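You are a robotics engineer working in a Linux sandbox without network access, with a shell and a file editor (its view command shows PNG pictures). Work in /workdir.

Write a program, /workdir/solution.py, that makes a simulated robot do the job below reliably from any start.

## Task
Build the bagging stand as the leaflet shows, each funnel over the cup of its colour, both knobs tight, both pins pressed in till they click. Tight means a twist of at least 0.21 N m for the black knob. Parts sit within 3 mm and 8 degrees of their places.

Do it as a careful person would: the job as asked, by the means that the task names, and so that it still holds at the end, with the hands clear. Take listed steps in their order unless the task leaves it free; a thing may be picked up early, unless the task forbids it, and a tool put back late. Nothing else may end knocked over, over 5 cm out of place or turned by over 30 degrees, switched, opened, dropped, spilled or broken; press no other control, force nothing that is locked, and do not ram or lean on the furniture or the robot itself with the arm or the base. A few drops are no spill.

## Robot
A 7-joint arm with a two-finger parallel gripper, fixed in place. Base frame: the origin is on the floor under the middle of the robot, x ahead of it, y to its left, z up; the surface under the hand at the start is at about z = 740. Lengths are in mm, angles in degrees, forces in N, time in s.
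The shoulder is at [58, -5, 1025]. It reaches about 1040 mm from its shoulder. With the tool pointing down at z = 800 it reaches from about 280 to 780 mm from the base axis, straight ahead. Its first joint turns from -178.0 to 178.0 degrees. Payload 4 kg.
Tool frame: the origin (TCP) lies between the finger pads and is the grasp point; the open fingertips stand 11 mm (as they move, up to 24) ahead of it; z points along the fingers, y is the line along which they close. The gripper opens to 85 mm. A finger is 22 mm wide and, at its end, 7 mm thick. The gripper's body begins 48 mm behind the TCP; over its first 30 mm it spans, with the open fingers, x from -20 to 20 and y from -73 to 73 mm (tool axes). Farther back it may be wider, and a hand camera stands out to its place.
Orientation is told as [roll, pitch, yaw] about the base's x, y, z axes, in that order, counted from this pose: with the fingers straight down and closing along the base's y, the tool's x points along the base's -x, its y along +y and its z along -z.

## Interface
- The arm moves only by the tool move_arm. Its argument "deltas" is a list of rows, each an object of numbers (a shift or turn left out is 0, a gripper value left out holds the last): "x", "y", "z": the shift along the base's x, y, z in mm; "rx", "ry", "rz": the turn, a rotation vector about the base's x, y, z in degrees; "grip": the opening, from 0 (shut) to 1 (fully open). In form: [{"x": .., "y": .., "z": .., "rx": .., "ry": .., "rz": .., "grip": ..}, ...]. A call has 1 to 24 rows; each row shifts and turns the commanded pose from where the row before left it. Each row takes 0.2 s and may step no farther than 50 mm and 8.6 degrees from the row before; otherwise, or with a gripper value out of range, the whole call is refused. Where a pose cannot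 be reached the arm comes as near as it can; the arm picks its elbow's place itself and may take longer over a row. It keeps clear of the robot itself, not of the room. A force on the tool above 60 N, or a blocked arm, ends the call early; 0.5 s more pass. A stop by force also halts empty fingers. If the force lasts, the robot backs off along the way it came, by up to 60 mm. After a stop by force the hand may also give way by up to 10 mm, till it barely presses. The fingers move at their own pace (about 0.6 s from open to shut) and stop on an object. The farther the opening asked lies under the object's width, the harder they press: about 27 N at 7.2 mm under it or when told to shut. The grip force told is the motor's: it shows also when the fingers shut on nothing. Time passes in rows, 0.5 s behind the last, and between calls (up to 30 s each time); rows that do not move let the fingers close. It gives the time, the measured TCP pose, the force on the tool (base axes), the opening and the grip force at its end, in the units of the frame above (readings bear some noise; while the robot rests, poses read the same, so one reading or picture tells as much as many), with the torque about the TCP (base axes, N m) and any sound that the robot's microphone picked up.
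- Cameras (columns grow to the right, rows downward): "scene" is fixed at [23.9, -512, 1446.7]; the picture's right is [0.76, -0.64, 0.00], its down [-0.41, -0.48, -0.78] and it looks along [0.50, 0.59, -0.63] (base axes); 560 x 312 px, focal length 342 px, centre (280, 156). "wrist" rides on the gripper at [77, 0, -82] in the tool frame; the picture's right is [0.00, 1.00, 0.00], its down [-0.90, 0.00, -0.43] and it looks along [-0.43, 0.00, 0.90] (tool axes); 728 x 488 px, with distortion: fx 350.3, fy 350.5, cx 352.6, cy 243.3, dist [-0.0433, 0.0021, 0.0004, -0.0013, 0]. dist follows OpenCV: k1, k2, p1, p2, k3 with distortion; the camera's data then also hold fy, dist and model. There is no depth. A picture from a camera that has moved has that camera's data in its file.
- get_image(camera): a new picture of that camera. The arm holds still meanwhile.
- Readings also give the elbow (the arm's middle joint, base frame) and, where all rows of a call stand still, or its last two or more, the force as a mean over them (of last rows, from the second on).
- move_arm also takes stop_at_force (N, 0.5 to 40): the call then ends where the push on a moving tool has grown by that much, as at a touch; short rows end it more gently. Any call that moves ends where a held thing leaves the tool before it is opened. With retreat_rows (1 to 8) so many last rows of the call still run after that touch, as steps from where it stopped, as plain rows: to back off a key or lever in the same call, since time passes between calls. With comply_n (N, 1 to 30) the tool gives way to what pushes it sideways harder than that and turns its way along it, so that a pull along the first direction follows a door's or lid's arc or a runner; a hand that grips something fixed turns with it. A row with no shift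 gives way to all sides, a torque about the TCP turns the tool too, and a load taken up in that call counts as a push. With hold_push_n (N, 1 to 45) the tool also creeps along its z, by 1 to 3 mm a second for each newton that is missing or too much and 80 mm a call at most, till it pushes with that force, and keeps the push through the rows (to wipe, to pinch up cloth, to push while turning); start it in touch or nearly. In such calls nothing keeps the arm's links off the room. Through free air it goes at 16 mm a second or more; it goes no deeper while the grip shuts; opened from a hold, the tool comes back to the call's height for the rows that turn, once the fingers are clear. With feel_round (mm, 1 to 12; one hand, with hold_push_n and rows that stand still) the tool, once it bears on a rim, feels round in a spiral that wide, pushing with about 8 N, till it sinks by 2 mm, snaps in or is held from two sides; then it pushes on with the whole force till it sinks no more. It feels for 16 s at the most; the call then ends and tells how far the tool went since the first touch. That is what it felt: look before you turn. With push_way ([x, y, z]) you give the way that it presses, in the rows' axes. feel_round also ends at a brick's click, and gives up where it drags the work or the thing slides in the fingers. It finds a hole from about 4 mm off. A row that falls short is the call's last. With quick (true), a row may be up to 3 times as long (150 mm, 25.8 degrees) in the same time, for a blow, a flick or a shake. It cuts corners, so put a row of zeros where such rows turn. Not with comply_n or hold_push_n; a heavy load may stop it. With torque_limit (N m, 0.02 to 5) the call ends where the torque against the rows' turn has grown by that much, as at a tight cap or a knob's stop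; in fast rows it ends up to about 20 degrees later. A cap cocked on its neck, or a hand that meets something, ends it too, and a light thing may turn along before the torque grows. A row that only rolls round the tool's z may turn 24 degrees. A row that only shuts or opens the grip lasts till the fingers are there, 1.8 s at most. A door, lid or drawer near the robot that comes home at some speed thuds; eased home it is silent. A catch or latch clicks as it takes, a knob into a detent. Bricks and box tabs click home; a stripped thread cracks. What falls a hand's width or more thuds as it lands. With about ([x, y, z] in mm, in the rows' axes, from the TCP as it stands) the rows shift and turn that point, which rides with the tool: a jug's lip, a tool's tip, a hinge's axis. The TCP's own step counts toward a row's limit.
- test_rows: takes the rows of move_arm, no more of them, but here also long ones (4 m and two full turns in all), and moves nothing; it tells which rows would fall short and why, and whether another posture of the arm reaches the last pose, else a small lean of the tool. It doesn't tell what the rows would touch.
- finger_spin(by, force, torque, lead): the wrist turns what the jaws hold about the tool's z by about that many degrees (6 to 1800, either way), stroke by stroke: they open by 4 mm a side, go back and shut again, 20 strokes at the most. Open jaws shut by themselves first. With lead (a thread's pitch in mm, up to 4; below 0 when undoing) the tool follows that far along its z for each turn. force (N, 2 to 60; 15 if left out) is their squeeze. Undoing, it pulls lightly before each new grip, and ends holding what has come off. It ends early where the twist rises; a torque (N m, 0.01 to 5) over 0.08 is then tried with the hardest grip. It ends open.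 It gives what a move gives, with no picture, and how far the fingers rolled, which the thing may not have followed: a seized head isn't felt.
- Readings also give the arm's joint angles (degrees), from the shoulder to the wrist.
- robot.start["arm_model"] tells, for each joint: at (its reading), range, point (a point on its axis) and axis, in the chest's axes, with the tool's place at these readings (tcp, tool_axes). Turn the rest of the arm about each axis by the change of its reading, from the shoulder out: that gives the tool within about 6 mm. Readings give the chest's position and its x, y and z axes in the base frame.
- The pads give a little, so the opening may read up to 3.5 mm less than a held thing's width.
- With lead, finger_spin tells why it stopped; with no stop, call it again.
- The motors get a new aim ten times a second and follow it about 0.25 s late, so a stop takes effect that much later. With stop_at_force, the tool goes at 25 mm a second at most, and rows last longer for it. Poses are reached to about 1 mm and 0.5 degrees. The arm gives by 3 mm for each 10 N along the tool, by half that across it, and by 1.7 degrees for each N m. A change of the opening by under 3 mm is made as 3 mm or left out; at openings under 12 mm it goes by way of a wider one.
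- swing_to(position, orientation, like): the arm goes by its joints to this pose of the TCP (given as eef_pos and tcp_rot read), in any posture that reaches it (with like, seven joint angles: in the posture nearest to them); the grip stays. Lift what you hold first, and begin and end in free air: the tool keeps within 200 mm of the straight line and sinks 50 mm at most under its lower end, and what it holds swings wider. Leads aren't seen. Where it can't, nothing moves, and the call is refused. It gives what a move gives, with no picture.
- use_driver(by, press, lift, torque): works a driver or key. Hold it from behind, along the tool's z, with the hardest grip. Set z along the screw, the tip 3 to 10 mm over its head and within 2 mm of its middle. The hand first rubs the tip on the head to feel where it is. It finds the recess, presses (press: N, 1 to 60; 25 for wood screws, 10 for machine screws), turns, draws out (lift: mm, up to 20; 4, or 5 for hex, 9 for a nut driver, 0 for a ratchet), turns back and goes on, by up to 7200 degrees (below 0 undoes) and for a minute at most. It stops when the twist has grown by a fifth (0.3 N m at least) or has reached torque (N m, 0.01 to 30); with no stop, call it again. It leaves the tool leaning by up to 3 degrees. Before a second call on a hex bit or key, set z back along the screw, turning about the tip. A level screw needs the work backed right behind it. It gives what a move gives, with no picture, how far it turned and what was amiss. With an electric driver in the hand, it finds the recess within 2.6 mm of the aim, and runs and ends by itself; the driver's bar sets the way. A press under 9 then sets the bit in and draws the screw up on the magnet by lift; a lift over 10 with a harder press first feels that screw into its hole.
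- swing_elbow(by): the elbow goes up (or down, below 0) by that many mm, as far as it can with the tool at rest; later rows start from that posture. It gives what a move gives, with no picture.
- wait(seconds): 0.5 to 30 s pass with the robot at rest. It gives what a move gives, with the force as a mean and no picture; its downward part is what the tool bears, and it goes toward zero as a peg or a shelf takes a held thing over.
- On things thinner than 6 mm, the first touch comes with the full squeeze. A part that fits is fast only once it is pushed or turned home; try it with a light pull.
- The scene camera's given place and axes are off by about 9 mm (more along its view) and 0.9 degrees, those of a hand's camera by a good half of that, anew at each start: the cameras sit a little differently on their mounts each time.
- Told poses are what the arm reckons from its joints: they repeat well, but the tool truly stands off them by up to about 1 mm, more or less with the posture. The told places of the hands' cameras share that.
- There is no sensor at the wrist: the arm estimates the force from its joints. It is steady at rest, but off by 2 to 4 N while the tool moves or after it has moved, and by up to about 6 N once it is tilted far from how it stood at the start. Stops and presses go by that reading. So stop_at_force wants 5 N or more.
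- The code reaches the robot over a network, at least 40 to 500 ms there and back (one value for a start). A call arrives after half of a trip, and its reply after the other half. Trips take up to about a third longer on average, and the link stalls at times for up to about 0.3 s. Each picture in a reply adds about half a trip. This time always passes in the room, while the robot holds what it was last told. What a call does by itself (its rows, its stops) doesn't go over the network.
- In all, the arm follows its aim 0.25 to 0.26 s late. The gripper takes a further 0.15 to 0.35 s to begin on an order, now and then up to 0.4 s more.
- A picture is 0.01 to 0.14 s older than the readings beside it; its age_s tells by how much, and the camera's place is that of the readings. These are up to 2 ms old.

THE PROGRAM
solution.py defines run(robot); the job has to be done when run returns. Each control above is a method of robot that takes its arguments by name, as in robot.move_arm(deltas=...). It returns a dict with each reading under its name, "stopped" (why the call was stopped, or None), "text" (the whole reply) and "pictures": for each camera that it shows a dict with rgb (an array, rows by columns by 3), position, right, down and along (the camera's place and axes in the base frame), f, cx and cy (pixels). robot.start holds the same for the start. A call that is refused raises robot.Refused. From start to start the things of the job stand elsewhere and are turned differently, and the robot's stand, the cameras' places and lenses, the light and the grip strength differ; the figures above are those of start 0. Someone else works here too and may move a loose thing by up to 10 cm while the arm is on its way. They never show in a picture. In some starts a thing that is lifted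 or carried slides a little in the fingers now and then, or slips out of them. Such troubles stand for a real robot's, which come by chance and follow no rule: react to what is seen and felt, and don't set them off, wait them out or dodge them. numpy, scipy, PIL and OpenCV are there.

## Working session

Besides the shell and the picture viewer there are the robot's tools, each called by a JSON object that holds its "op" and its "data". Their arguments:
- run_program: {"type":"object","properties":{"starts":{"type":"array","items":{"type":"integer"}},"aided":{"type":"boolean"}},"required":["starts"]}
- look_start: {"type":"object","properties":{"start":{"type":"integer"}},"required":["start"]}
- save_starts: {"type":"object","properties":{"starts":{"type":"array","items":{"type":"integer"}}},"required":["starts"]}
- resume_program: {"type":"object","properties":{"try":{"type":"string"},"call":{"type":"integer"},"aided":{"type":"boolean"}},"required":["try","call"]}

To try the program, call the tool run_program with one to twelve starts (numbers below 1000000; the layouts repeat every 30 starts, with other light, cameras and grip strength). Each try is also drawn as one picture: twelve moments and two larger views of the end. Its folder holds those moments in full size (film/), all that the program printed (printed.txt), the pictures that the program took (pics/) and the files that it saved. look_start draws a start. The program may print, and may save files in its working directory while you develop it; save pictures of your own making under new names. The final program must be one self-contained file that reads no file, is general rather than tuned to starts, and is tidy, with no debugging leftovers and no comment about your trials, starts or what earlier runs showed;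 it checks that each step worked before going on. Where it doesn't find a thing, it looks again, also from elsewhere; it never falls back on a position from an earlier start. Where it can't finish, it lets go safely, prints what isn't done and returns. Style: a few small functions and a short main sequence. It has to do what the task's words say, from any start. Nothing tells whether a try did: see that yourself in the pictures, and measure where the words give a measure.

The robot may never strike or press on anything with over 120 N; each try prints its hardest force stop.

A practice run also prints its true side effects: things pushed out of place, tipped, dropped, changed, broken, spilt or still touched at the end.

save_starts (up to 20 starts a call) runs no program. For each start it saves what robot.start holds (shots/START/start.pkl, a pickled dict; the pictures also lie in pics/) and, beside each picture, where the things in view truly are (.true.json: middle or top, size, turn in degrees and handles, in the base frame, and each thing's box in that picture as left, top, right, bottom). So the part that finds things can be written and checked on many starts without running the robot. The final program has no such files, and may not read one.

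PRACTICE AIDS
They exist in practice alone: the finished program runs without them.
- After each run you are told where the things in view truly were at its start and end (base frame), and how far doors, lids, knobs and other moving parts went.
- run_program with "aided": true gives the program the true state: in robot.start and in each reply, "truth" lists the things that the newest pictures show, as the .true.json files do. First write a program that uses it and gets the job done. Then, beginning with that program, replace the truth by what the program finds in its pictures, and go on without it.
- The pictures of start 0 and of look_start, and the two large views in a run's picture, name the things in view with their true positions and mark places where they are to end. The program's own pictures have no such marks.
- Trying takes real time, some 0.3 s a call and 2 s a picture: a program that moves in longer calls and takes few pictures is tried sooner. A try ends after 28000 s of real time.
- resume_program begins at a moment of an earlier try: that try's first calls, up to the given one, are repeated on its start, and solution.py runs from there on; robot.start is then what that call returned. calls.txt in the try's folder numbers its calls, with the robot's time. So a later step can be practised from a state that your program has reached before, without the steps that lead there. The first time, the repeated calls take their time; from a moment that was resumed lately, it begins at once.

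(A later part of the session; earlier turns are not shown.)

```bash
cd /workdir && cmp solution.py dev/final_v2.py && wc -l solution.py && grep -n "def " dev/src/80_work.py
```

```text
2075 solution.py
3:def tilt_of(part):
8:def settled(part, bench):
22:def locate(arm, bench, template, seat):
38:def confirm(arm, bench, part):
56:def carried_along(tool, before, after):
64:def holds(arm):
68:def check_hold(arm):
73:def pick(arm, bench, part, plan):
95:def see_held(arm, bench, view):
97:    def from_guess(part, slide=0, swivel=0):
118:def see_stand(arm, bench, views):
135:def tool_for(arm, goal):
146:def line_up(arm, bench, seat, height, must_see):
164:def lower(arm, home, heights, force=8):
170:def height_over(arm, home):
174:def feel_in(arm, home, push, enough):
186:def slide_on(arm, home, entry):
200:def rolled(axis, tool, angles):
205:def start_thread(arm, home, entry):
216:def press_in(arm, home, entry):
229:def let_go(arm, bench, rise):
239:def set_down(arm, bench, place, goal):
256:def set_in(arm, bench, plan, seat, must_see):
269:def free_hand(arm, bench):
279:def put_down_here(arm, bench):
284:def back_off(arm, bench):
299:def tighten(arm, bench, knob, seat):
301:    def stroke_start():
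333:def press_again(arm, bench, pin, seat):
360:def is_near(part, seat, play=0):
368:def is_seated(arm, bench, name, seat):
370:    def shows_in(views):
381:def drag(arm, bench, part):
395:def bring(arm, bench, part, seat, tried):
413:def install(arm, bench, template, seat):
443:def leaflet_steps(colours):
```

```bash
cd /workdir && cat dev/src/80_work.py
```

```text
# ---------------------------------------------------------------- taking a part

def tilt_of(part):
    tilt = angle_between(part.pose[:3, 2], Z)
    return min(tilt, 180 - tilt) if KINDS[part.shape].reversible else tilt


def settled(part, bench):
    """A part that stands about upright or lies about level, set exactly so on what bears it."""
    axis = part.pose[:3, 2]
    aim = axis * (1, 1, 0) if part.shape in (PIN, TUBE, CUP) and abs(axis[2]) < 0.7 else axis * Z
    if angle_between(axis, aim) > {BRIDGE: 1.2, PAD: 2.5, CUP: 3.5, FUNNEL: 3.5, KNOB: 3.5}.get(part.shape, 7):
        return part
    rotation, others = turn_onto(axis, aim) @ part.pose[:3, :3], bench.known(part)
    lifts = np.arange(16, -16.1, -0.25) if part.shape is PIN and aim[2] else np.arange(6, -4.1, -0.25)
    levels = [replace(part, pose=pose(part.place + lift * Z, rotation)) for lift in lifts]
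    gaps = np.minimum([gap_under(level, others) for level in levels], 0)
    sunk = np.flatnonzero(gaps < gaps[0] - 0.3)
    return levels[max(sunk[0] - 2, 0)] if len(sunk) else part


def locate(arm, bench, template, seat):
    """The part's pose; one that is not known, or not plainly upright, is looked at first."""
    stored = [] if template.pose is None else [bench.board @ template.pose]
    template = replace(template, hints=[*stored, bench.base @ seat])
    part = bench.parts.get(template.name)
    if part and part.checked:
        return part
    if not part or tilt_of(part) > 8 or part.score < 0.55:
        before, part = part, settled(inspect(arm, bench, part or search(arm, bench, template)), bench)
        if part.shape is PIN:
            same_way = before.pose[:3, 2] @ part.pose[:3, 2] if before else 0
            part = part if same_way > 0.7 else flipped(part) if same_way < -0.7 else point_first(arm, bench, part)
    bench.parts[part.name] = replace(settled(part, bench), checked=True)
    return bench.parts[part.name]


def confirm(arm, bench, part):
    """Checks from just above the part that it is still there. Gives its pose as seen from here."""
    view = arm.look()
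    slack = 0.3 if abs(tilt_of(part) - (90 if part.shape is PIN else 0)) < 0.1 else 2
    seen = refit_along(part, np.eye(3), [view], bench.known(part), (3, 3, 0.15, slack, slack, 3), (7, 5, 3, 2, 2))
    if seen.score < FOUND:
        loose = refit_along(part, np.eye(3), [view], bench.known(part), (4, 4, 2, 3, 3, 5), (12, 9, 7, 5, 3, 2, 2))
        seen = loose if loose.score > 0.55 else seen
    log("confirm", part.name, seen.score, seen.place - part.place, difference(seen.pose, part.pose)[1], true_error(arm, seen))  # dbg
    if seen.score < (0.28 if part.shape is PIN else FOUND):
        bench.lose(part)
        raise Trouble(f"the {part.name} is not where it was")
    if part.shape is CUP and mouth_first(seen, [view]) is not seen:
        bench.parts[part.name] = flipped(seen)
        raise Trouble(f"the {part.name} lies the other way round")
    return seen


def carried_along(tool, before, after):
    """A tool pose that follows a part's change of pose, but for any spin of a round part."""
    change = after.pose[:3, :3] @ before.pose[:3, :3].T
    if isinstance(before.shape, Lathe):
        change = turn_onto(before.pose[:3, 2], after.pose[:3, 2])
    return pose(after.place, change) @ pose(-before.place) @ tool


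def holds(arm):
    return arm.held is not None and -4.5 < arm.width - arm.span < 2.5


def check_hold(arm):
    if not holds(arm):
        raise Trouble(f"the {arm.held.name} is not in the fingers")


def pick(arm, bench, part, plan):
    travel(arm, within_reach(drawn_back(45)(plan.pick)), bench.obstacles(), plan.opening)
    seen = confirm(arm, bench, part)
    bench.parts[part.name], grasp = seen, carried_along(plan.pick, part, seen)
    arm.trim(drawn_back(40)(grasp))
    way_in = [drawn_back(distance)(grasp) for distance in (*range(35, 4, -5), 3, 1.5, 0)]
    if not arm.follow(way_in, stop_at_force=10) and difference(arm.tool, grasp)[0] > 3:
        arm.go(drawn_back(45)(arm.tool))
        bench.lose(seen)
        raise Trouble(f"the fingers met something over the {part.name}")
    if part.shape is PIN and room_for(raised(-1.5)(grasp), hand_skin(round(plan.opening)), bench.known(part), 1) < 0:
        lower(arm, grasp, range(-1, -6, -1), 7)
    arm.grip(0)
    arm.held, arm.span = bench.parts.pop(part.name).moved(inv(arm.tool)), plan.grasp.width
    arm.held = arm.held.moved(pose(-arm.held.place * Y))
    check_hold(arm)
    arm.follow([raised(height)(arm.aim) for height in (2, 6, 14, 25)])
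    check_hold(arm)


# ---------------------------------------------------------------- setting it in

def see_held(arm, bench, view):
    """Measures how the part sits in the fingers; it may have slid or swivelled. Tells whether it was made out."""
    def from_guess(part, slide=0, swivel=0):
        pinch = view.tool @ pose((fingertip(arm.span) - 7) * Z)
        guess = part.moved(pinch @ pose(slide, turn(swivel * Y)) @ inv(pinch))
        spread = 2, 1, 0.7, 0.1, 0.7 if part.shape is PIN else 3, 0.3
        return refit_along(guess, view.tool[:3, :3], [view], bench.known(), spread, (8, 6, 4, 3, 2, 2))

    held = arm.held.moved(view.tool)
    seen = from_guess(held)
    if seen.score < (0.7 if seen.shape in (TUBE, CUP) else 0.5) and seen.shape is not PIN:
        slips = [((x, 0, z), swivel) for x in (-4, 0, 4) for z in (0, 6) for swivel in (-15, 0, 15)]
        slips += [((0, 0, z), side * swivel) for z in (0, 5) for side in (-1, 1) for swivel in (27, 39, 51)]
        slips += [(-sunk * view.tool[2, :3], 0) for sunk in (8, 14, 20, 26, 32)]
        tries = sorted([from_guess(held, *slip) for slip in slips], key=lambda thing: -thing.score)
        tries = [from_guess(thing, z * Z, swivel) for thing in tries[:2] for z in (-3, 0, 3) for swivel in (-6, 0, 6)]
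        seen = max([seen, *tries], key=lambda thing: thing.score + 0.15 * (thing is seen))
    log("held", seen.score, seen.moved(inv(view.tool)).place - arm.held.place, turn_of(seen.moved(inv(view.tool)).pose[:3, :3] @ arm.held.pose[:3, :3].T), true_error(arm, seen))  # dbg
    if seen.score > 0.42:
        arm.held = seen.moved(inv(view.tool))
    return seen.score > FOUND or seen.shape is PIN


def see_stand(arm, bench, views):
    """Measures anew where the board lies, and the base on it."""
    others = [*bench.parts.values(), *([arm.held.moved(arm.tool)] if arm.held else [])]
    landmarks = FITTINGS + [thing.moved(inv(bench.board) @ bench.base) for thing in STAND]
    board, score = fit(views, landmarks, bench.board, (3, 3, 0.3, 0.002, 0.002, 0.3), (7, 5, 3, 2, 2), others)
    log("board", score, (inv(bench.board) @ board)[:3, 3], turn_of((inv(bench.board) @ board)[:3, :3]))  # dbg
    if score > 0.3:
        bench.move_board(board)
    base, score = fit(views, STAND, bench.base, (1, 1, 0.002, 0.002, 0.002, 0.3), (7, 5, 3, 2, 2), others)
    if score < 0.45:
        pushed = fit(views, STAND, bench.base, (5, 5, 0.002, 0.002, 0.002, 2), (24, 16, 10, 7, 5, 3, 2, 2), others)
        base, score = pushed if pushed[1] > 0.6 else (base, score)
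    log("base", score, apply(inv(bench.board) @ base, (0, 55, 0))[:2] - (0, 55), turn_of((inv(bench.board) @ base)[:3, :3])[2])  # dbg
    if score > 0.38:
        bench.move_base(base)


def tool_for(arm, goal):
    """The nearest tool pose that has the held part at the goal."""
    part = arm.held.moved(arm.tool)
    if isinstance(part.shape, Lathe):
        axis = part.pose[:3, 2] * np.sign(part.pose[:3, 2] @ goal[:3, 2])
        there = pose(goal[:3, 3], turn_onto(axis, goal[:3, 2]) @ part.pose[:3, :3])
    else:
        there = min((goal @ way for way in symmetries(part.shape)), key=lambda end: difference(end, part.pose)[1])
    return there @ inv(arm.held.pose)


def line_up(arm, bench, seat, height, must_see):
    """Holds the part that high over its seat, by what one picture shows of both. Gives the tool's pose at the seat."""
    for _ in range(3):
        check_hold(arm)
        view = arm.look()
        if not see_held(arm, bench, view) and must_see:
            raise Trouble(f"the {arm.held.name} does not sit in the fingers as it should")
        see_stand(arm, bench, [view])
        home = tool_for(arm, bench.base @ seat)
        if room_for(home, hand_skin(round(arm.width)), bench.obstacles(), 3) < -2.5:
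            raise Trouble(f"the {arm.held.name} has shifted in the fingers")
        shift, angle = difference(raised(height)(home), arm.tool)
        arm.trim(raised(height)(home))
        if shift < 2.5 and angle < 2.5:
            break
    return home


def lower(arm, home, heights, force=8):
    """Goes straight down through the heights over a pose till something resists. Gives the height reached."""
    arm.follow([raised(height)(home) for height in heights if height < height_over(arm, home)], stop_at_force=force)
    return height_over(arm, home)


def height_over(arm, home):
    return arm.tool[2, 3] - home[2, 3]


def feel_in(arm, home, push, enough):
    """Pushes on and, unless the part sinks to that height, feels round for the opening. Gives the seat as felt."""
    for feeling in ({}, {"feel_round": 3}):
        if height_over(arm, home) > enough:
            arm.press([arm.aim] * 5, push, **feeling)
            log("felt", feeling, height_over(arm, home), arm.reply.get("the tool went since the first touch"))  # dbg
    drift = (arm.tool[:3, 3] - home[:3, 3]) * (1, 1, 0)
    if norm(drift) > 6.5:
        raise Trouble(f"the {arm.held.name} has slid off beside its seat")
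    return pose(drift) @ home


def slide_on(arm, home, entry):
    """Lowers a loose-fitting part onto its seat. Tells whether it got there, or well down a rod."""
    heights = sorted({*range(entry - 4, entry + 4), *range(3, entry, 4), *range(-3, 3)}, reverse=True)
    for force in (8, 13, 16, 16):
        height = lower(arm, home, heights, force)
        log("lowered to", height)  # dbg
        if height < 2.5:
            return True
        home = feel_in(arm, home, 10, max(height - 3.5, 2.5))
        if height_over(arm, home) > max(height - 2, 2.5):
            break
    return entry - height_over(arm, home) > 55


def rolled(axis, tool, angles):
    """The tool's poses when turned clockwise by these angles about an upright axis through a point."""
    return [pose(axis, turn(-angle * Z)) @ pose(-axis) @ tool for angle in angles]


def start_thread(arm, home, entry):
    """Sets a knob on its rod and gives it a first turn under a light push."""
    if lower(arm, home, range(entry + 8, -1, -1), 6) > entry + 3:
        home = feel_in(arm, home, 8, entry + 3)
    log("knob touches at", height_over(arm, home))  # dbg
    if height_over(arm, home) > entry + 3:
        return False
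    arm.press(rolled((home @ arm.held.pose)[:3, 3], arm.aim, range(8, 97, 8)), 6)
    return True


def press_in(arm, home, entry):
    """Starts a pin in its hole and presses it down, as hard as the fingers can hold it, till it clicks."""
    if lower(arm, home, range(entry + 6, 0, -1), 6) > entry - 3:
        home = feel_in(arm, home, 8, entry - 3)
    if height_over(arm, home) > entry - 3:
        return CLICK in arm.heard
    for depth in (2, 6, 11):
        if CLICK not in arm.heard:
            lower(arm, home, range(entry, -depth - 1, -1), 24)
    log("pressed", arm.heard, height_over(arm, home))  # dbg
    return True


def let_go(arm, bench, rise):
    """Opens a little and leaves straight up."""
    check_hold(arm)
    part = replace(arm.held.moved(arm.tool), checked=False)
    arm.grip(arm.span + RELEASE)
    bench.parts[part.name], arm.held = part, None
    bench.last_seen.pop(part.name, None)
    arm.follow([within_reach(raised(height)(arm.aim)) for height in (4, 12, *np.linspace(24, rise, 1 + int(rise / 30)))])


def set_down(arm, bench, place, goal):
    """Leaves the part on a free spot, to take it anew."""
    travel(arm, raised(25)(place), bench.obstacles())
    check_hold(arm)
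    made_out = see_held(arm, bench, arm.look())
    home = tool_for(arm, goal)
    arm.go(raised(15 if made_out else 25)(home))
    height = lower(arm, home, (*range(24, 3, -3), *range(3, -7, -1)), 6)
    if height > 4 and arm.held.shape is PIN and goal[2, 2] > 0.9:
        height = height_over(arm, feel_in(arm, home, 8, 4))
    log("set down at", height)  # dbg
    if height > 4 and made_out and holds(arm):
        bench.uneven.append(goal[:3, 3])
        raise Trouble(f"the {arm.held.name} met something where it was to be set down")
    let_go(arm, bench, 45)


def set_in(arm, bench, plan, seat, must_see):
    """Takes the held part to its seat and leaves it there."""
    shape = arm.held.shape
    entry, insert = KINDS[shape].entry, {KNOB: start_thread, PIN: press_in}.get(shape, slide_on)
    travel(arm, within_reach(raised(entry + 28)(plan.place)), bench.obstacles())
    for _ in range(3):
        home = line_up(arm, bench, canted(seat, shape), entry + 10, must_see)
        if insert(arm, home, entry):
            return let_go(arm, bench, max(entry + 10, 45))
        arm.go(raised(entry + 10 - height_over(arm, home))(arm.tool))
    raise Trouble(f"the {arm.held.name} did not go in")


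def free_hand(arm, bench):
    """Puts what the hand holds on a free spot."""
    for tilt in (0, 90):
        obstacles, grasp = bench.obstacles(), Grasp(inv(arm.held.pose), arm.span)
        _, place = placing(arm.held, free_spots(arm.held, [tilt], bench, obstacles), obstacles)(grasp)
        if place is not None:
            return set_down(arm, bench, place, place @ arm.held.pose)
    put_down_here(arm, bench)


def put_down_here(arm, bench):
    lower(arm, arm.tool, range(-4, -400, -4), 6)
    let_go(arm, bench, 60)


def back_off(arm, bench):
    """Draws back after a mishap, and notes if the part has left the fingers."""
    if arm.held and not holds(arm):
        bench.lose(arm.held.moved(arm.tool))
        arm.held = None
        arm.grip(max(arm.span, arm.width) + RELEASE)
    arm.go(within_reach(raised(40)(arm.tool)))


# ---------------------------------------------------------------- making fast and checking

STROKE, PITCH, TORQUE, CLICK = 288, 1.25, 0.33, "snap"
ATTEMPTS = 22   # how often a part may be taken or looked for


def tighten(arm, bench, knob, seat):
    """Runs a started knob down stroke by stroke and then tightens it. Tells whether it took the torque."""
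    def stroke_start():
        axis = (bench.base @ seat)[:3, 3]
        facing = np.degrees(np.arctan2(axis[1], axis[0])) + 180 + STROKE / 2
        return axis, pose(axis + (fingertip(width) - 1) * Z, turn(facing * Z) @ TOOL_DOWN)

    width, tight = 2 * KNOB.half[0], False
    travel(arm, raised(45)(stroke_start()[1]), bench.obstacles(), width + 12, bearable=0.2)
    see_stand(arm, bench, [arm.look()])
    axis, start = stroke_start()
    arm.trim(raised(30)(start))
    if lower(arm, start, range(27, -1, -3)) > 3:
        raise Trouble(f"the fingers met something over the {knob.name}")
    for _ in range(12):
        arm.grip(0)
        if abs(arm.width - width) > 4:
            break
        free = arm.follow(rolled(axis, start, range(24, STROKE + 1, 24)), torque_limit=0.24)
        log("stroke", free, arm.reply["ft_torque"])  # dbg
        arm.grip(width + 12)
        if not free:
            arm.roll_to(rolled(axis, start, [STROKE / 4])[0])
            arm.command("finger_spin", by=40, torque=TORQUE, lead=PITCH)
            log(arm.text.replace("\n", "|"))  # dbg
            tight = "twist" in (arm.stopped or "")
            if tight:
                break
        arm.roll_to(start)
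    arm.grip(width + 12)
    arm.go(raised(45)(arm.aim))
    return tight


def press_again(arm, bench, pin, seat):
    """Grips a started pin anew and presses it down till it clicks. One that bears this without a click is upside down."""
    if CLICK in arm.heard:
        return True
    home = replace(pin, pose=bench.base @ seat, checked=True)
    plan = plan_move(home, lambda grasp: (0, grasp.tool), bench.obstacles(pin))
    if not plan:
        raise Trouble(f"found no way to press the {pin.name}")
    travel(arm, raised(50)(plan.pick), bench.obstacles(), plan.opening)
    arm.trim(raised(45)(plan.pick))
    for height in (9, 3):
        arm.go(raised(max(height_over(arm, plan.pick), height))(plan.pick))
        lower(arm, plan.pick, range(height + 32, height - 1, -4))
        arm.grip(0)
        gripped = abs(arm.width - plan.grasp.width) < 2
        lower(arm, plan.pick, range(height, -12, -1), 24)
        log("pressed again", gripped, arm.heard, height_over(arm, plan.pick))  # dbg
        arm.grip(plan.opening)
        if CLICK in arm.heard or not gripped:
            break
    arm.go(raised(50)(plan.pick))
    if gripped and CLICK not in arm.heard:
        bench.parts[pin.name] = flipped(home)
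        raise Trouble(f"the {pin.name} does not click and is taken to be upside down")
    return CLICK in arm.heard


def is_near(part, seat, play=0):
    """Whether a part sits on its seat, or up to that much above it."""
    way = part.place - seat[:3, 3]
    angles = [difference(part.pose, seat @ turned)[1] for turned in symmetries(part.shape)]
    angle = tilt_of(part) if isinstance(part.shape, Lathe) else min(angles)
    return norm(way - np.clip(way[2], -play / 2, play) * Z) < 2.8 + play / 8 and angle < 6 + play / 2


def is_seated(arm, bench, name, seat):
    """Looks whether the part sits where it should: from where the hand is and, in doubt, from other sides."""
    def shows_in(views):
        see_stand(arm, bench, views)
        part = bench.parts[name]
        seen = refit_along(part, np.eye(3), views, bench.known(part), (1, 1, 0.5, 0.4, 0.4, 0.4), (4, 3, 2, 2))
        log("seated?", name, seen.score, seen.place - part.place, tilt_of(seen), true_error(arm, part))  # dbg
        return seen.score > 0.42 and norm(seen.place - part.place) < 2.8 and tilt_of(seen) < 6

    bench.parts[name] = replace(bench.parts[name], pose=bench.base @ seat)
    return shows_in([arm.look()]) or shows_in(views_round(arm, bench, bench.parts[name].place, 200, 90))


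def drag(arm, bench, part):
    """Draws a part that is plainly there, but cannot be taken, a little way out of its corner."""
    tools = part.score > FOUND and plan_drag(part, bench.obstacles(part))
    if not tools:
        bench.doubt(part)
        raise Trouble(f"found no way to take the {part.name}")
    travel(arm, raised(35)(tools[0]), bench.obstacles(), 0)
    height = lower(arm, tools[0], range(30, -9, -2), 6)
    log("drag", part.name, tools[-1][:3, 3] - tools[0][:3, 3], height)  # dbg
    arm.press([raised(height)(tool) for tool in tools[:1] * 6 + tools], 8)
    arm.go(raised(35)(arm.tool))
    bench.lose(part)


def bring(arm, bench, part, seat, tried):
    """Takes a part to its seat. One that is awkward to take is only moved to a better place; tells which it was."""
    plan, direct = plan_part(part, bench.base @ seat, bench, tried)
    if not plan:
        drag(arm, bench, part)
        return False
    tried.append(plan.grasp)
    log("plan", part.name, direct, plan.cost, plan.opening, "leans", angle_between(plan.pick[:3, 2], -Z), angle_between(plan.place[:3, 2], -Z))  # dbg
    pick(arm, bench, part, plan)
    arm.heard = ""
    if direct:
        set_in(arm, bench, plan, seat, must_see=len(tried) < 3)
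    else:
        set_down(arm, bench, plan.place, plan.goal)
    tried.pop()
    return direct


def install(arm, bench, template, seat):
    """One step of the leaflet; after a mishap the part is found and taken again."""
    arm.heard, tried, make_fast = "", [], {KNOB: tighten, PIN: press_again}.get(template.shape)
    for _ in range(ATTEMPTS):
        try:
            if arm.held:
                free_hand(arm, bench)
            part = locate(arm, bench, template, seat)
            home = is_near(part, bench.base @ seat)
            started = make_fast and is_near(part, bench.base @ seat, KINDS[part.shape].entry)
            if not (home or started or bring(arm, bench, part, seat, tried)):
                continue
            if template.shape is KNOB and OPTIONS.get("fast"): arm.look(); log("started knob", true_error(arm, bench.parts[part.name])); return  # dbg
            if (not make_fast or make_fast(arm, bench, part, seat)) and (home or is_seated(arm, bench, part.name, seat)):
                return
            bench.lose(bench.parts[part.name])
            raise Trouble(f"the {part.name} is not home")
        except (Trouble, ValueError, cv2.error) as trouble:
            print(f"{trouble}; trying again")
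            log("TROUBLE", trouble, "" if isinstance(trouble, Trouble) else traceback.format_exc())  # dbg
            back_off(arm, bench)
    for put_away in (free_hand, put_down_here):
        with suppress(Trouble):
            if arm.held:
                put_away(arm, bench)
    raise Trouble(f"the {template.name} could not be fitted")


# ---------------------------------------------------------------- the job

def leaflet_steps(colours):
    """The parts in the leaflet's order, each with its seat in the base's frame."""
    sides = list(zip(("left", "right"), ROD_X))
    bottoms = ([(f"{colour} cup", x, ROW_Y, BASE_TOP - 12) for colour, x in zip(colours, SEAT_X)]
               + [(f"{side} tube", x, ROW_Y, BASE_TOP) for side, x in sides]
               + [("bridge", 0, ROW_Y, BASE_TOP + 70)]
               + [(f"{side} washer", x, ROW_Y, BRIDGE_TOP) for side, x in sides]
               + [(f"{side} knob", x, ROW_Y, BRIDGE_TOP + 8) for side, x in sides]
               + [(f"{colour} funnel", x, ROW_Y, BRIDGE_TOP - 20) for colour, x in zip(colours, SEAT_X)]
               + [(f"{which} pin", PIN_X, y, BASE_TOP - 12) for which, y in zip(("far", "near"), PIN_Y)]
               + [("pad", PIN_X + 60, np.mean(PIN_Y), BASE_TOP), ("keeper", PIN_X, np.mean(PIN_Y), BASE_TOP + 11)])
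    parts = {part.name: part for part in KIT + STORED}
    return [(parts[name], pose((x, y, z + parts[name].shape.half[2]), turn(90 * (name == "keeper") * Z)))
            for name, x, y, z in bottoms]
```

{"op": "run_program", "data": {"starts": [1008,1009,1010,1011]}}

```text
start 1008: the program ran to its end; ended at 1111 s after 575 calls; force stops 0; side effects: none; picture: runs/053_start1008/film.png
truly, at the start (base frame, mm): funnel bridge middle [198.0, 382.0, 765.0], turned -45.0 degrees; blue catch cup middle [38.0, 485.0, 775.0], turned 23.0 degrees; blue stand funnel middle [234.0, 797.0, 770.0], turned 97.0 degrees; yellow catch cup middle [107.0, 803.0, 775.0], turned -43.0 degrees; yellow stand funnel middle [-22.0, 655.0, 779.0], turned -133.0 degrees; red catch cup middle [86.0, 384.0, 771.0], turned -44.0 degrees; red stand funnel middle [-1.0, 762.0, 761.0], turned 117.0 degrees; spacer tube middle [541.0, 450.0, 767.0], turned 163.0 degrees; thick washer middle [445.0, 509.0, 750.0], turned 151.0 degrees; spacer tube middle [501.0, 488.0, 767.0], turned -73.0 degrees; thick washer middle [598.0, 417.0, 744.0], turned -37.0 degrees; bag pad middle [375.0, 191.0, 762.0], turned -45.0 degrees; brass keeper bar middle [196.0, 269.0, 749.0], turned -130.0 degrees; black knob middle [480.0, 383.0, 758.0], turned -37.0 degrees; black knob middle [288.0, 192.0, 750.0], turned -44.0 degrees; bagging stand work board middle [269.0, 453.0, 755.0], turned -45.0 degrees
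truly, at the end (base frame, mm): funnel bridge middle [338.0, 522.0, 839.0], turned -45.0 degrees; blue catch cup middle [287.0, 574.0, 779.0], turned 34.0 degrees; blue stand funnel middle [286.0, 574.0, 853.0], turned 136.0 degrees; yellow catch cup middle [338.0, 521.0, 779.0], turned -68.0 degrees; yellow stand funnel middle [338.0, 522.0, 853.0], turned -146.0 degrees; red catch cup middle [389.0, 472.0, 779.0], turned -10.0 degrees; red stand funnel middle [389.0, 471.0, 853.0], turned -165.0 degrees; spacer tube middle [425.0, 435.0, 800.0], turned -122.0 degrees; spacer tube middle [251.0, 610.0, 800.0], turned 57.0 degrees; bag pad middle [276.0, 461.0, 770.0], turned -45.0 degrees; brass keeper bar middle [235.0, 504.0, 782.0], turned 135.0 degrees; black knob middle [425.0, 434.0, 860.0], turned -121.0 degrees; black knob middle [250.0, 610.0, 860.0], turned -28.0 degrees; bag pin middle [246.0, 516.0, 779.0], turned -15.0 degrees; bag pin middle [223.0, 493.0, 779.0], turned 15.0 degrees; bagging stand work board middle [269.0, 453.0, 755.0], turned -45.0 degrees
The stand is built.

start 1009: the program ran to its end; ended at 912 s after 487 calls; force stops 0; side effects: none; picture: runs/053_start1009/film.png
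truly, at the start (base frame, mm): funnel bridge middle [233.0, 346.0, 765.0], turned -45.0 degrees; blue catch cup middle [2.0, 711.0, 760.0], turned -133.0 degrees; blue stand funnel middle [262.0, 750.0, 770.0], turned -14.0 degrees; yellow catch cup middle [244.0, 647.0, 777.0], turned -45.0 degrees; yellow stand funnel middle [57.0, 441.0, 779.0], turned -71.0 degrees; red catch cup middle [17.0, 503.0, 775.0], turned -133.0 degrees; red stand funnel middle [113.0, 651.0, 781.0], turned -45.0 degrees; spacer tube middle [558.0, 344.0, 784.0], turned 157.0 degrees; thick washer middle [605.0, 216.0, 753.0], turned 42.0 degrees; spacer tube middle [694.0, 370.0, 775.0], turned 153.0 degrees; thick washer middle [527.0, 293.0, 753.0], turned -45.0 degrees; bag pad middle [410.0, 156.0, 762.0], turned -45.0 degrees; brass keeper bar middle [508.0, 158.0, 755.0], turned -95.0 degrees; black knob middle [568.0, 269.0, 758.0], turned 49.0 degrees; black knob middle [474.0, 242.0, 758.0], turned 142.0 degrees; bag pin middle [600.0, 305.0, 777.0], turned -45.0 degrees
truly, at the end (base frame, mm): funnel bridge middle [374.0, 487.0, 839.0], turned -45.0 degrees; blue catch cup middle [323.0, 538.0, 779.0], turned 89.0 degrees; blue stand funnel middle [323.0, 539.0, 853.0], turned -7.0 degrees; yellow catch cup middle [374.0, 487.0, 779.0], turned -60.0 degrees; yellow stand funnel middle [374.0, 488.0, 853.0], turned -74.0 degrees; red catch cup middle [425.0, 435.0, 779.0], turned -119.0 degrees; red stand funnel middle [425.0, 437.0, 853.0], turned -35.0 degrees; spacer tube middle [286.0, 575.0, 800.0], turned -156.0 degrees; thick washer middle [286.0, 574.0, 847.0], turned 90.0 degrees; spacer tube middle [462.0, 399.0, 800.0], turned -51.0 degrees; thick washer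 middle [462.0, 399.0, 847.0], turned -19.0 degrees; bag pad middle [312.0, 426.0, 770.0], turned -45.0 degrees; brass keeper bar middle [271.0, 468.0, 782.0], turned -45.0 degrees; black knob middle [286.0, 574.0, 860.0], turned 57.0 degrees; black knob middle [461.0, 399.0, 860.0], turned 124.0 degrees; bag pin middle [282.0, 480.0, 779.0], turned -15.0 degrees
The stand is built.

start 1010: the program ran to its end; ended at 1185 s after 591 calls; force stops 0; side effects: none; picture: runs/053_start1010/film.png
truly, at the start (base frame, mm): funnel bridge middle [360.0, 330.0, 765.0], turned -90.0 degrees; blue catch cup middle [490.0, 535.0, 777.0], turned -90.0 degrees; blue stand funnel middle [666.0, 638.0, 761.0], turned -98.0 degrees; yellow catch cup middle [580.0, 535.0, 777.0], turned -90.0 degrees; yellow stand funnel middle [416.0, 682.0, 779.0], turned -172.0 degrees; red catch cup middle [327.0, 549.0, 775.0], turned 32.0 degrees; red stand funnel middle [334.0, 651.0, 779.0], turned -89.0 degrees; spacer tube middle [660.0, 88.0, 749.0], turned -97.0 degrees; thick washer middle [624.0, 231.0, 750.0], turned 21.0 degrees; spacer tube middle [772.0, 14.0, 775.0], turned -122.0 degrees; thick washer middle [558.0, 28.0, 753.0], turned -62.0 degrees; bag pad middle [350.0, 70.0, 762.0], turned -90.0 degrees; brass keeper bar middle [484.0, -46.0, 753.0], turned -131.0 degrees; black knob middle [683.0, 56.0, 749.0], turned 0.0 degrees; black knob middle [417.0, 0.0, 758.0], turned 175.0 degrees; bag pin middle [590.0, 42.0, 777.0], turned -90.0 degrees
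truly, at the end (base frame, mm): funnel bridge middle [559.0, 331.0, 839.0], turned -90.0 degrees; blue catch cup middle [559.0, 403.0, 779.0], turned -75.0 degrees; blue stand funnel middle [558.0, 404.0, 853.0], turned -160.0 degrees; yellow catch cup middle [559.0, 331.0, 779.0], turned -109.0 degrees; yellow stand funnel middle [558.0, 331.0, 853.0], turned 177.0 degrees; red catch cup middle [559.0, 258.0, 779.0], turned 21.0 degrees; red stand funnel middle [560.0, 259.0, 853.0], turned -114.0 degrees; spacer tube middle [559.0, 207.0, 800.0], turned 165.0 degrees; spacer tube middle [559.0, 455.0, 800.0], turned -74.0 degrees; bag pad middle [472.0, 332.0, 770.0], turned -90.0 degrees; brass keeper bar middle [474.0, 390.0, 782.0], turned -89.0 degrees; black knob middle [559.0, 207.0, 860.0], turned 24.0 degrees; black knob middle [558.0, 455.0, 860.0], turned -163.0 degrees; bag pin middle [489.0, 391.0, 779.0], turned -52.0 degrees; bag pin middle [457.0, 391.0, 780.0], turned -44.0 degrees; bagging stand work board middle [460.0, 330.0, 755.0], turned -90.0 degrees
the right tube is not in the fingers; trying again
the right knob is not where it was; trying again
The stand is built.

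start 1011: the program ran to its end; ended at 905 s after 466 calls; force stops 0; side effects: none; picture: runs/053_start1011/film.png
truly, at the start (base frame, mm): funnel bridge middle [339.0, 311.0, 765.0], turned -45.0 degrees; blue catch cup middle [195.0, 684.0, 775.0], turned 41.0 degrees; blue stand funnel middle [352.0, 618.0, 781.0], turned -153.0 degrees; yellow catch cup middle [282.0, 779.0, 766.0], turned 178.0 degrees; yellow stand funnel middle [62.0, 533.0, 779.0], turned -18.0 degrees; red catch cup middle [125.0, 472.0, 775.0], turned -117.0 degrees; red stand funnel middle [140.0, 622.0, 779.0], turned -180.0 degrees; spacer tube middle [686.0, 350.0, 775.0], turned 2.0 degrees; thick washer middle [778.0, 342.0, 744.0], turned -103.0 degrees; spacer tube middle [579.0, 457.0, 775.0], turned -159.0 degrees; thick washer middle [736.0, 289.0, 750.0], turned -119.0 degrees; bag pad middle [516.0, 120.0, 762.0], turned -45.0 degrees; brass keeper bar middle [661.0, 198.0, 755.0], turned -79.0 degrees; black knob middle [829.0, 274.0, 749.0], turned 58.0 degrees; black knob middle [684.0, 117.0, 750.0], turned -51.0 degrees; bag pin middle [706.0, 270.0, 777.0], turned -45.0 degrees
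truly, at the end (base frame, mm): funnel bridge middle [479.0, 452.0, 839.0], turned -45.0 degrees; blue catch cup middle [429.0, 503.0, 779.0], turned 69.0 degrees; blue stand funnel middle [428.0, 503.0, 853.0], turned -140.0 degrees; yellow catch cup middle [479.0, 452.0, 779.0], turned 145.0 degrees; yellow stand funnel middle [479.0, 452.0, 853.0], turned -13.0 degrees; red catch cup middle [531.0, 400.0, 779.0], turned 145.0 degrees; red stand funnel middle [530.0, 400.0, 853.0], turned 94.0 degrees; thick washer middle [392.0, 539.0, 847.0], turned -71.0 degrees; spacer tube middle [392.0, 540.0, 800.0], turned -140.0 degrees; bag pad middle [417.0, 391.0, 770.0], turned -45.0 degrees; brass keeper bar middle [376.0, 433.0, 782.0], turned -45.0 degrees; black knob middle [567.0, 364.0, 860.0], turned 47.0 degrees; black knob middle [392.0, 539.0, 860.0], turned 41.0 degrees; bag pin middle [387.0, 445.0, 779.0], turned -15.0 degrees; bag pin middle [364.0, 422.0, 779.0], turned 1.0 degrees; bagging stand work board middle [410.0, 382.0, 755.0], turned -45.0 degrees
The stand is built.
```

View /workdir/runs/053_start1010/film.png

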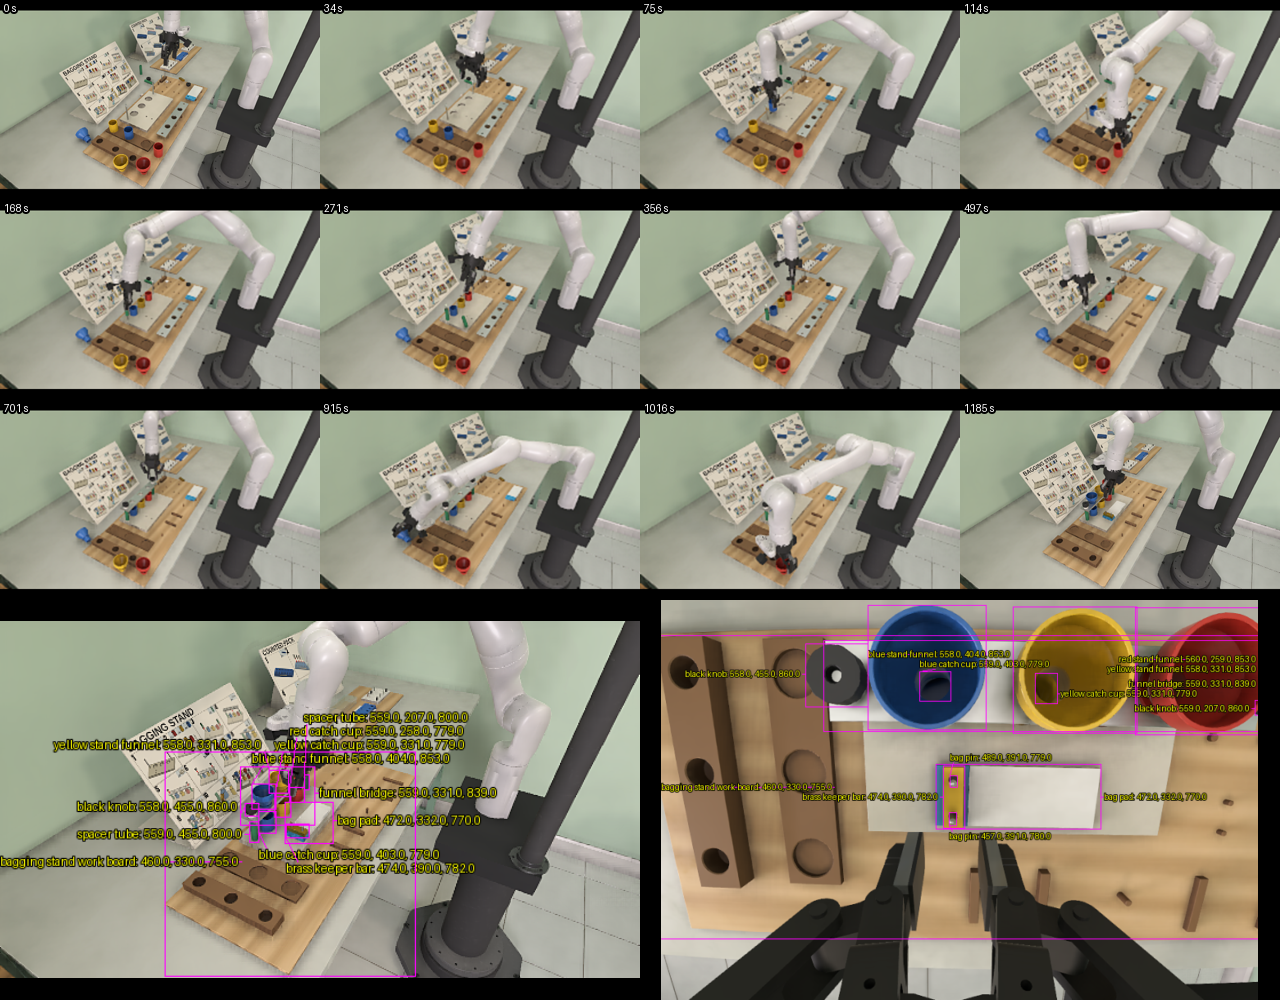

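```bash
cd /workdir && ls runs/053_start1010 && for s in 1008 1009 1010 1011; do echo == $s; cat runs/053_start$s/printed.txt; grep -c . runs/053_start$s/calls.txt; grep -n "finger_spin" runs/053_start$s/calls.txt | cut -c1-220; done
```

```text
calls.txt
film
film.png
pics
printed.txt
solution.py
== 1008
The stand is built.
573
312:312 621.9 s finger_spin
372:372 748.5 s finger_spin
380:380 774.5 s finger_spin
== 1009
The stand is built.
487
297:297 573.5 s finger_spin
363:363 727.2 s finger_spin
== 1010
the right tube is not in the fingers; trying again
the right knob is not where it was; trying again
The stand is built.
591
292:292 568.4 s finger_spin
320:320 660.9 s finger_spin
373:373 755.7 s finger_spin
406:406 851.8 s finger_spin
414:414 867.6 s finger_spin
422:422 889.7 s finger_spin
== 1011
The stand is built.
465
261:261 510.8 s finger_spin
323:323 657.5 s finger_spin
341:341 707.6 s finger_spin
```

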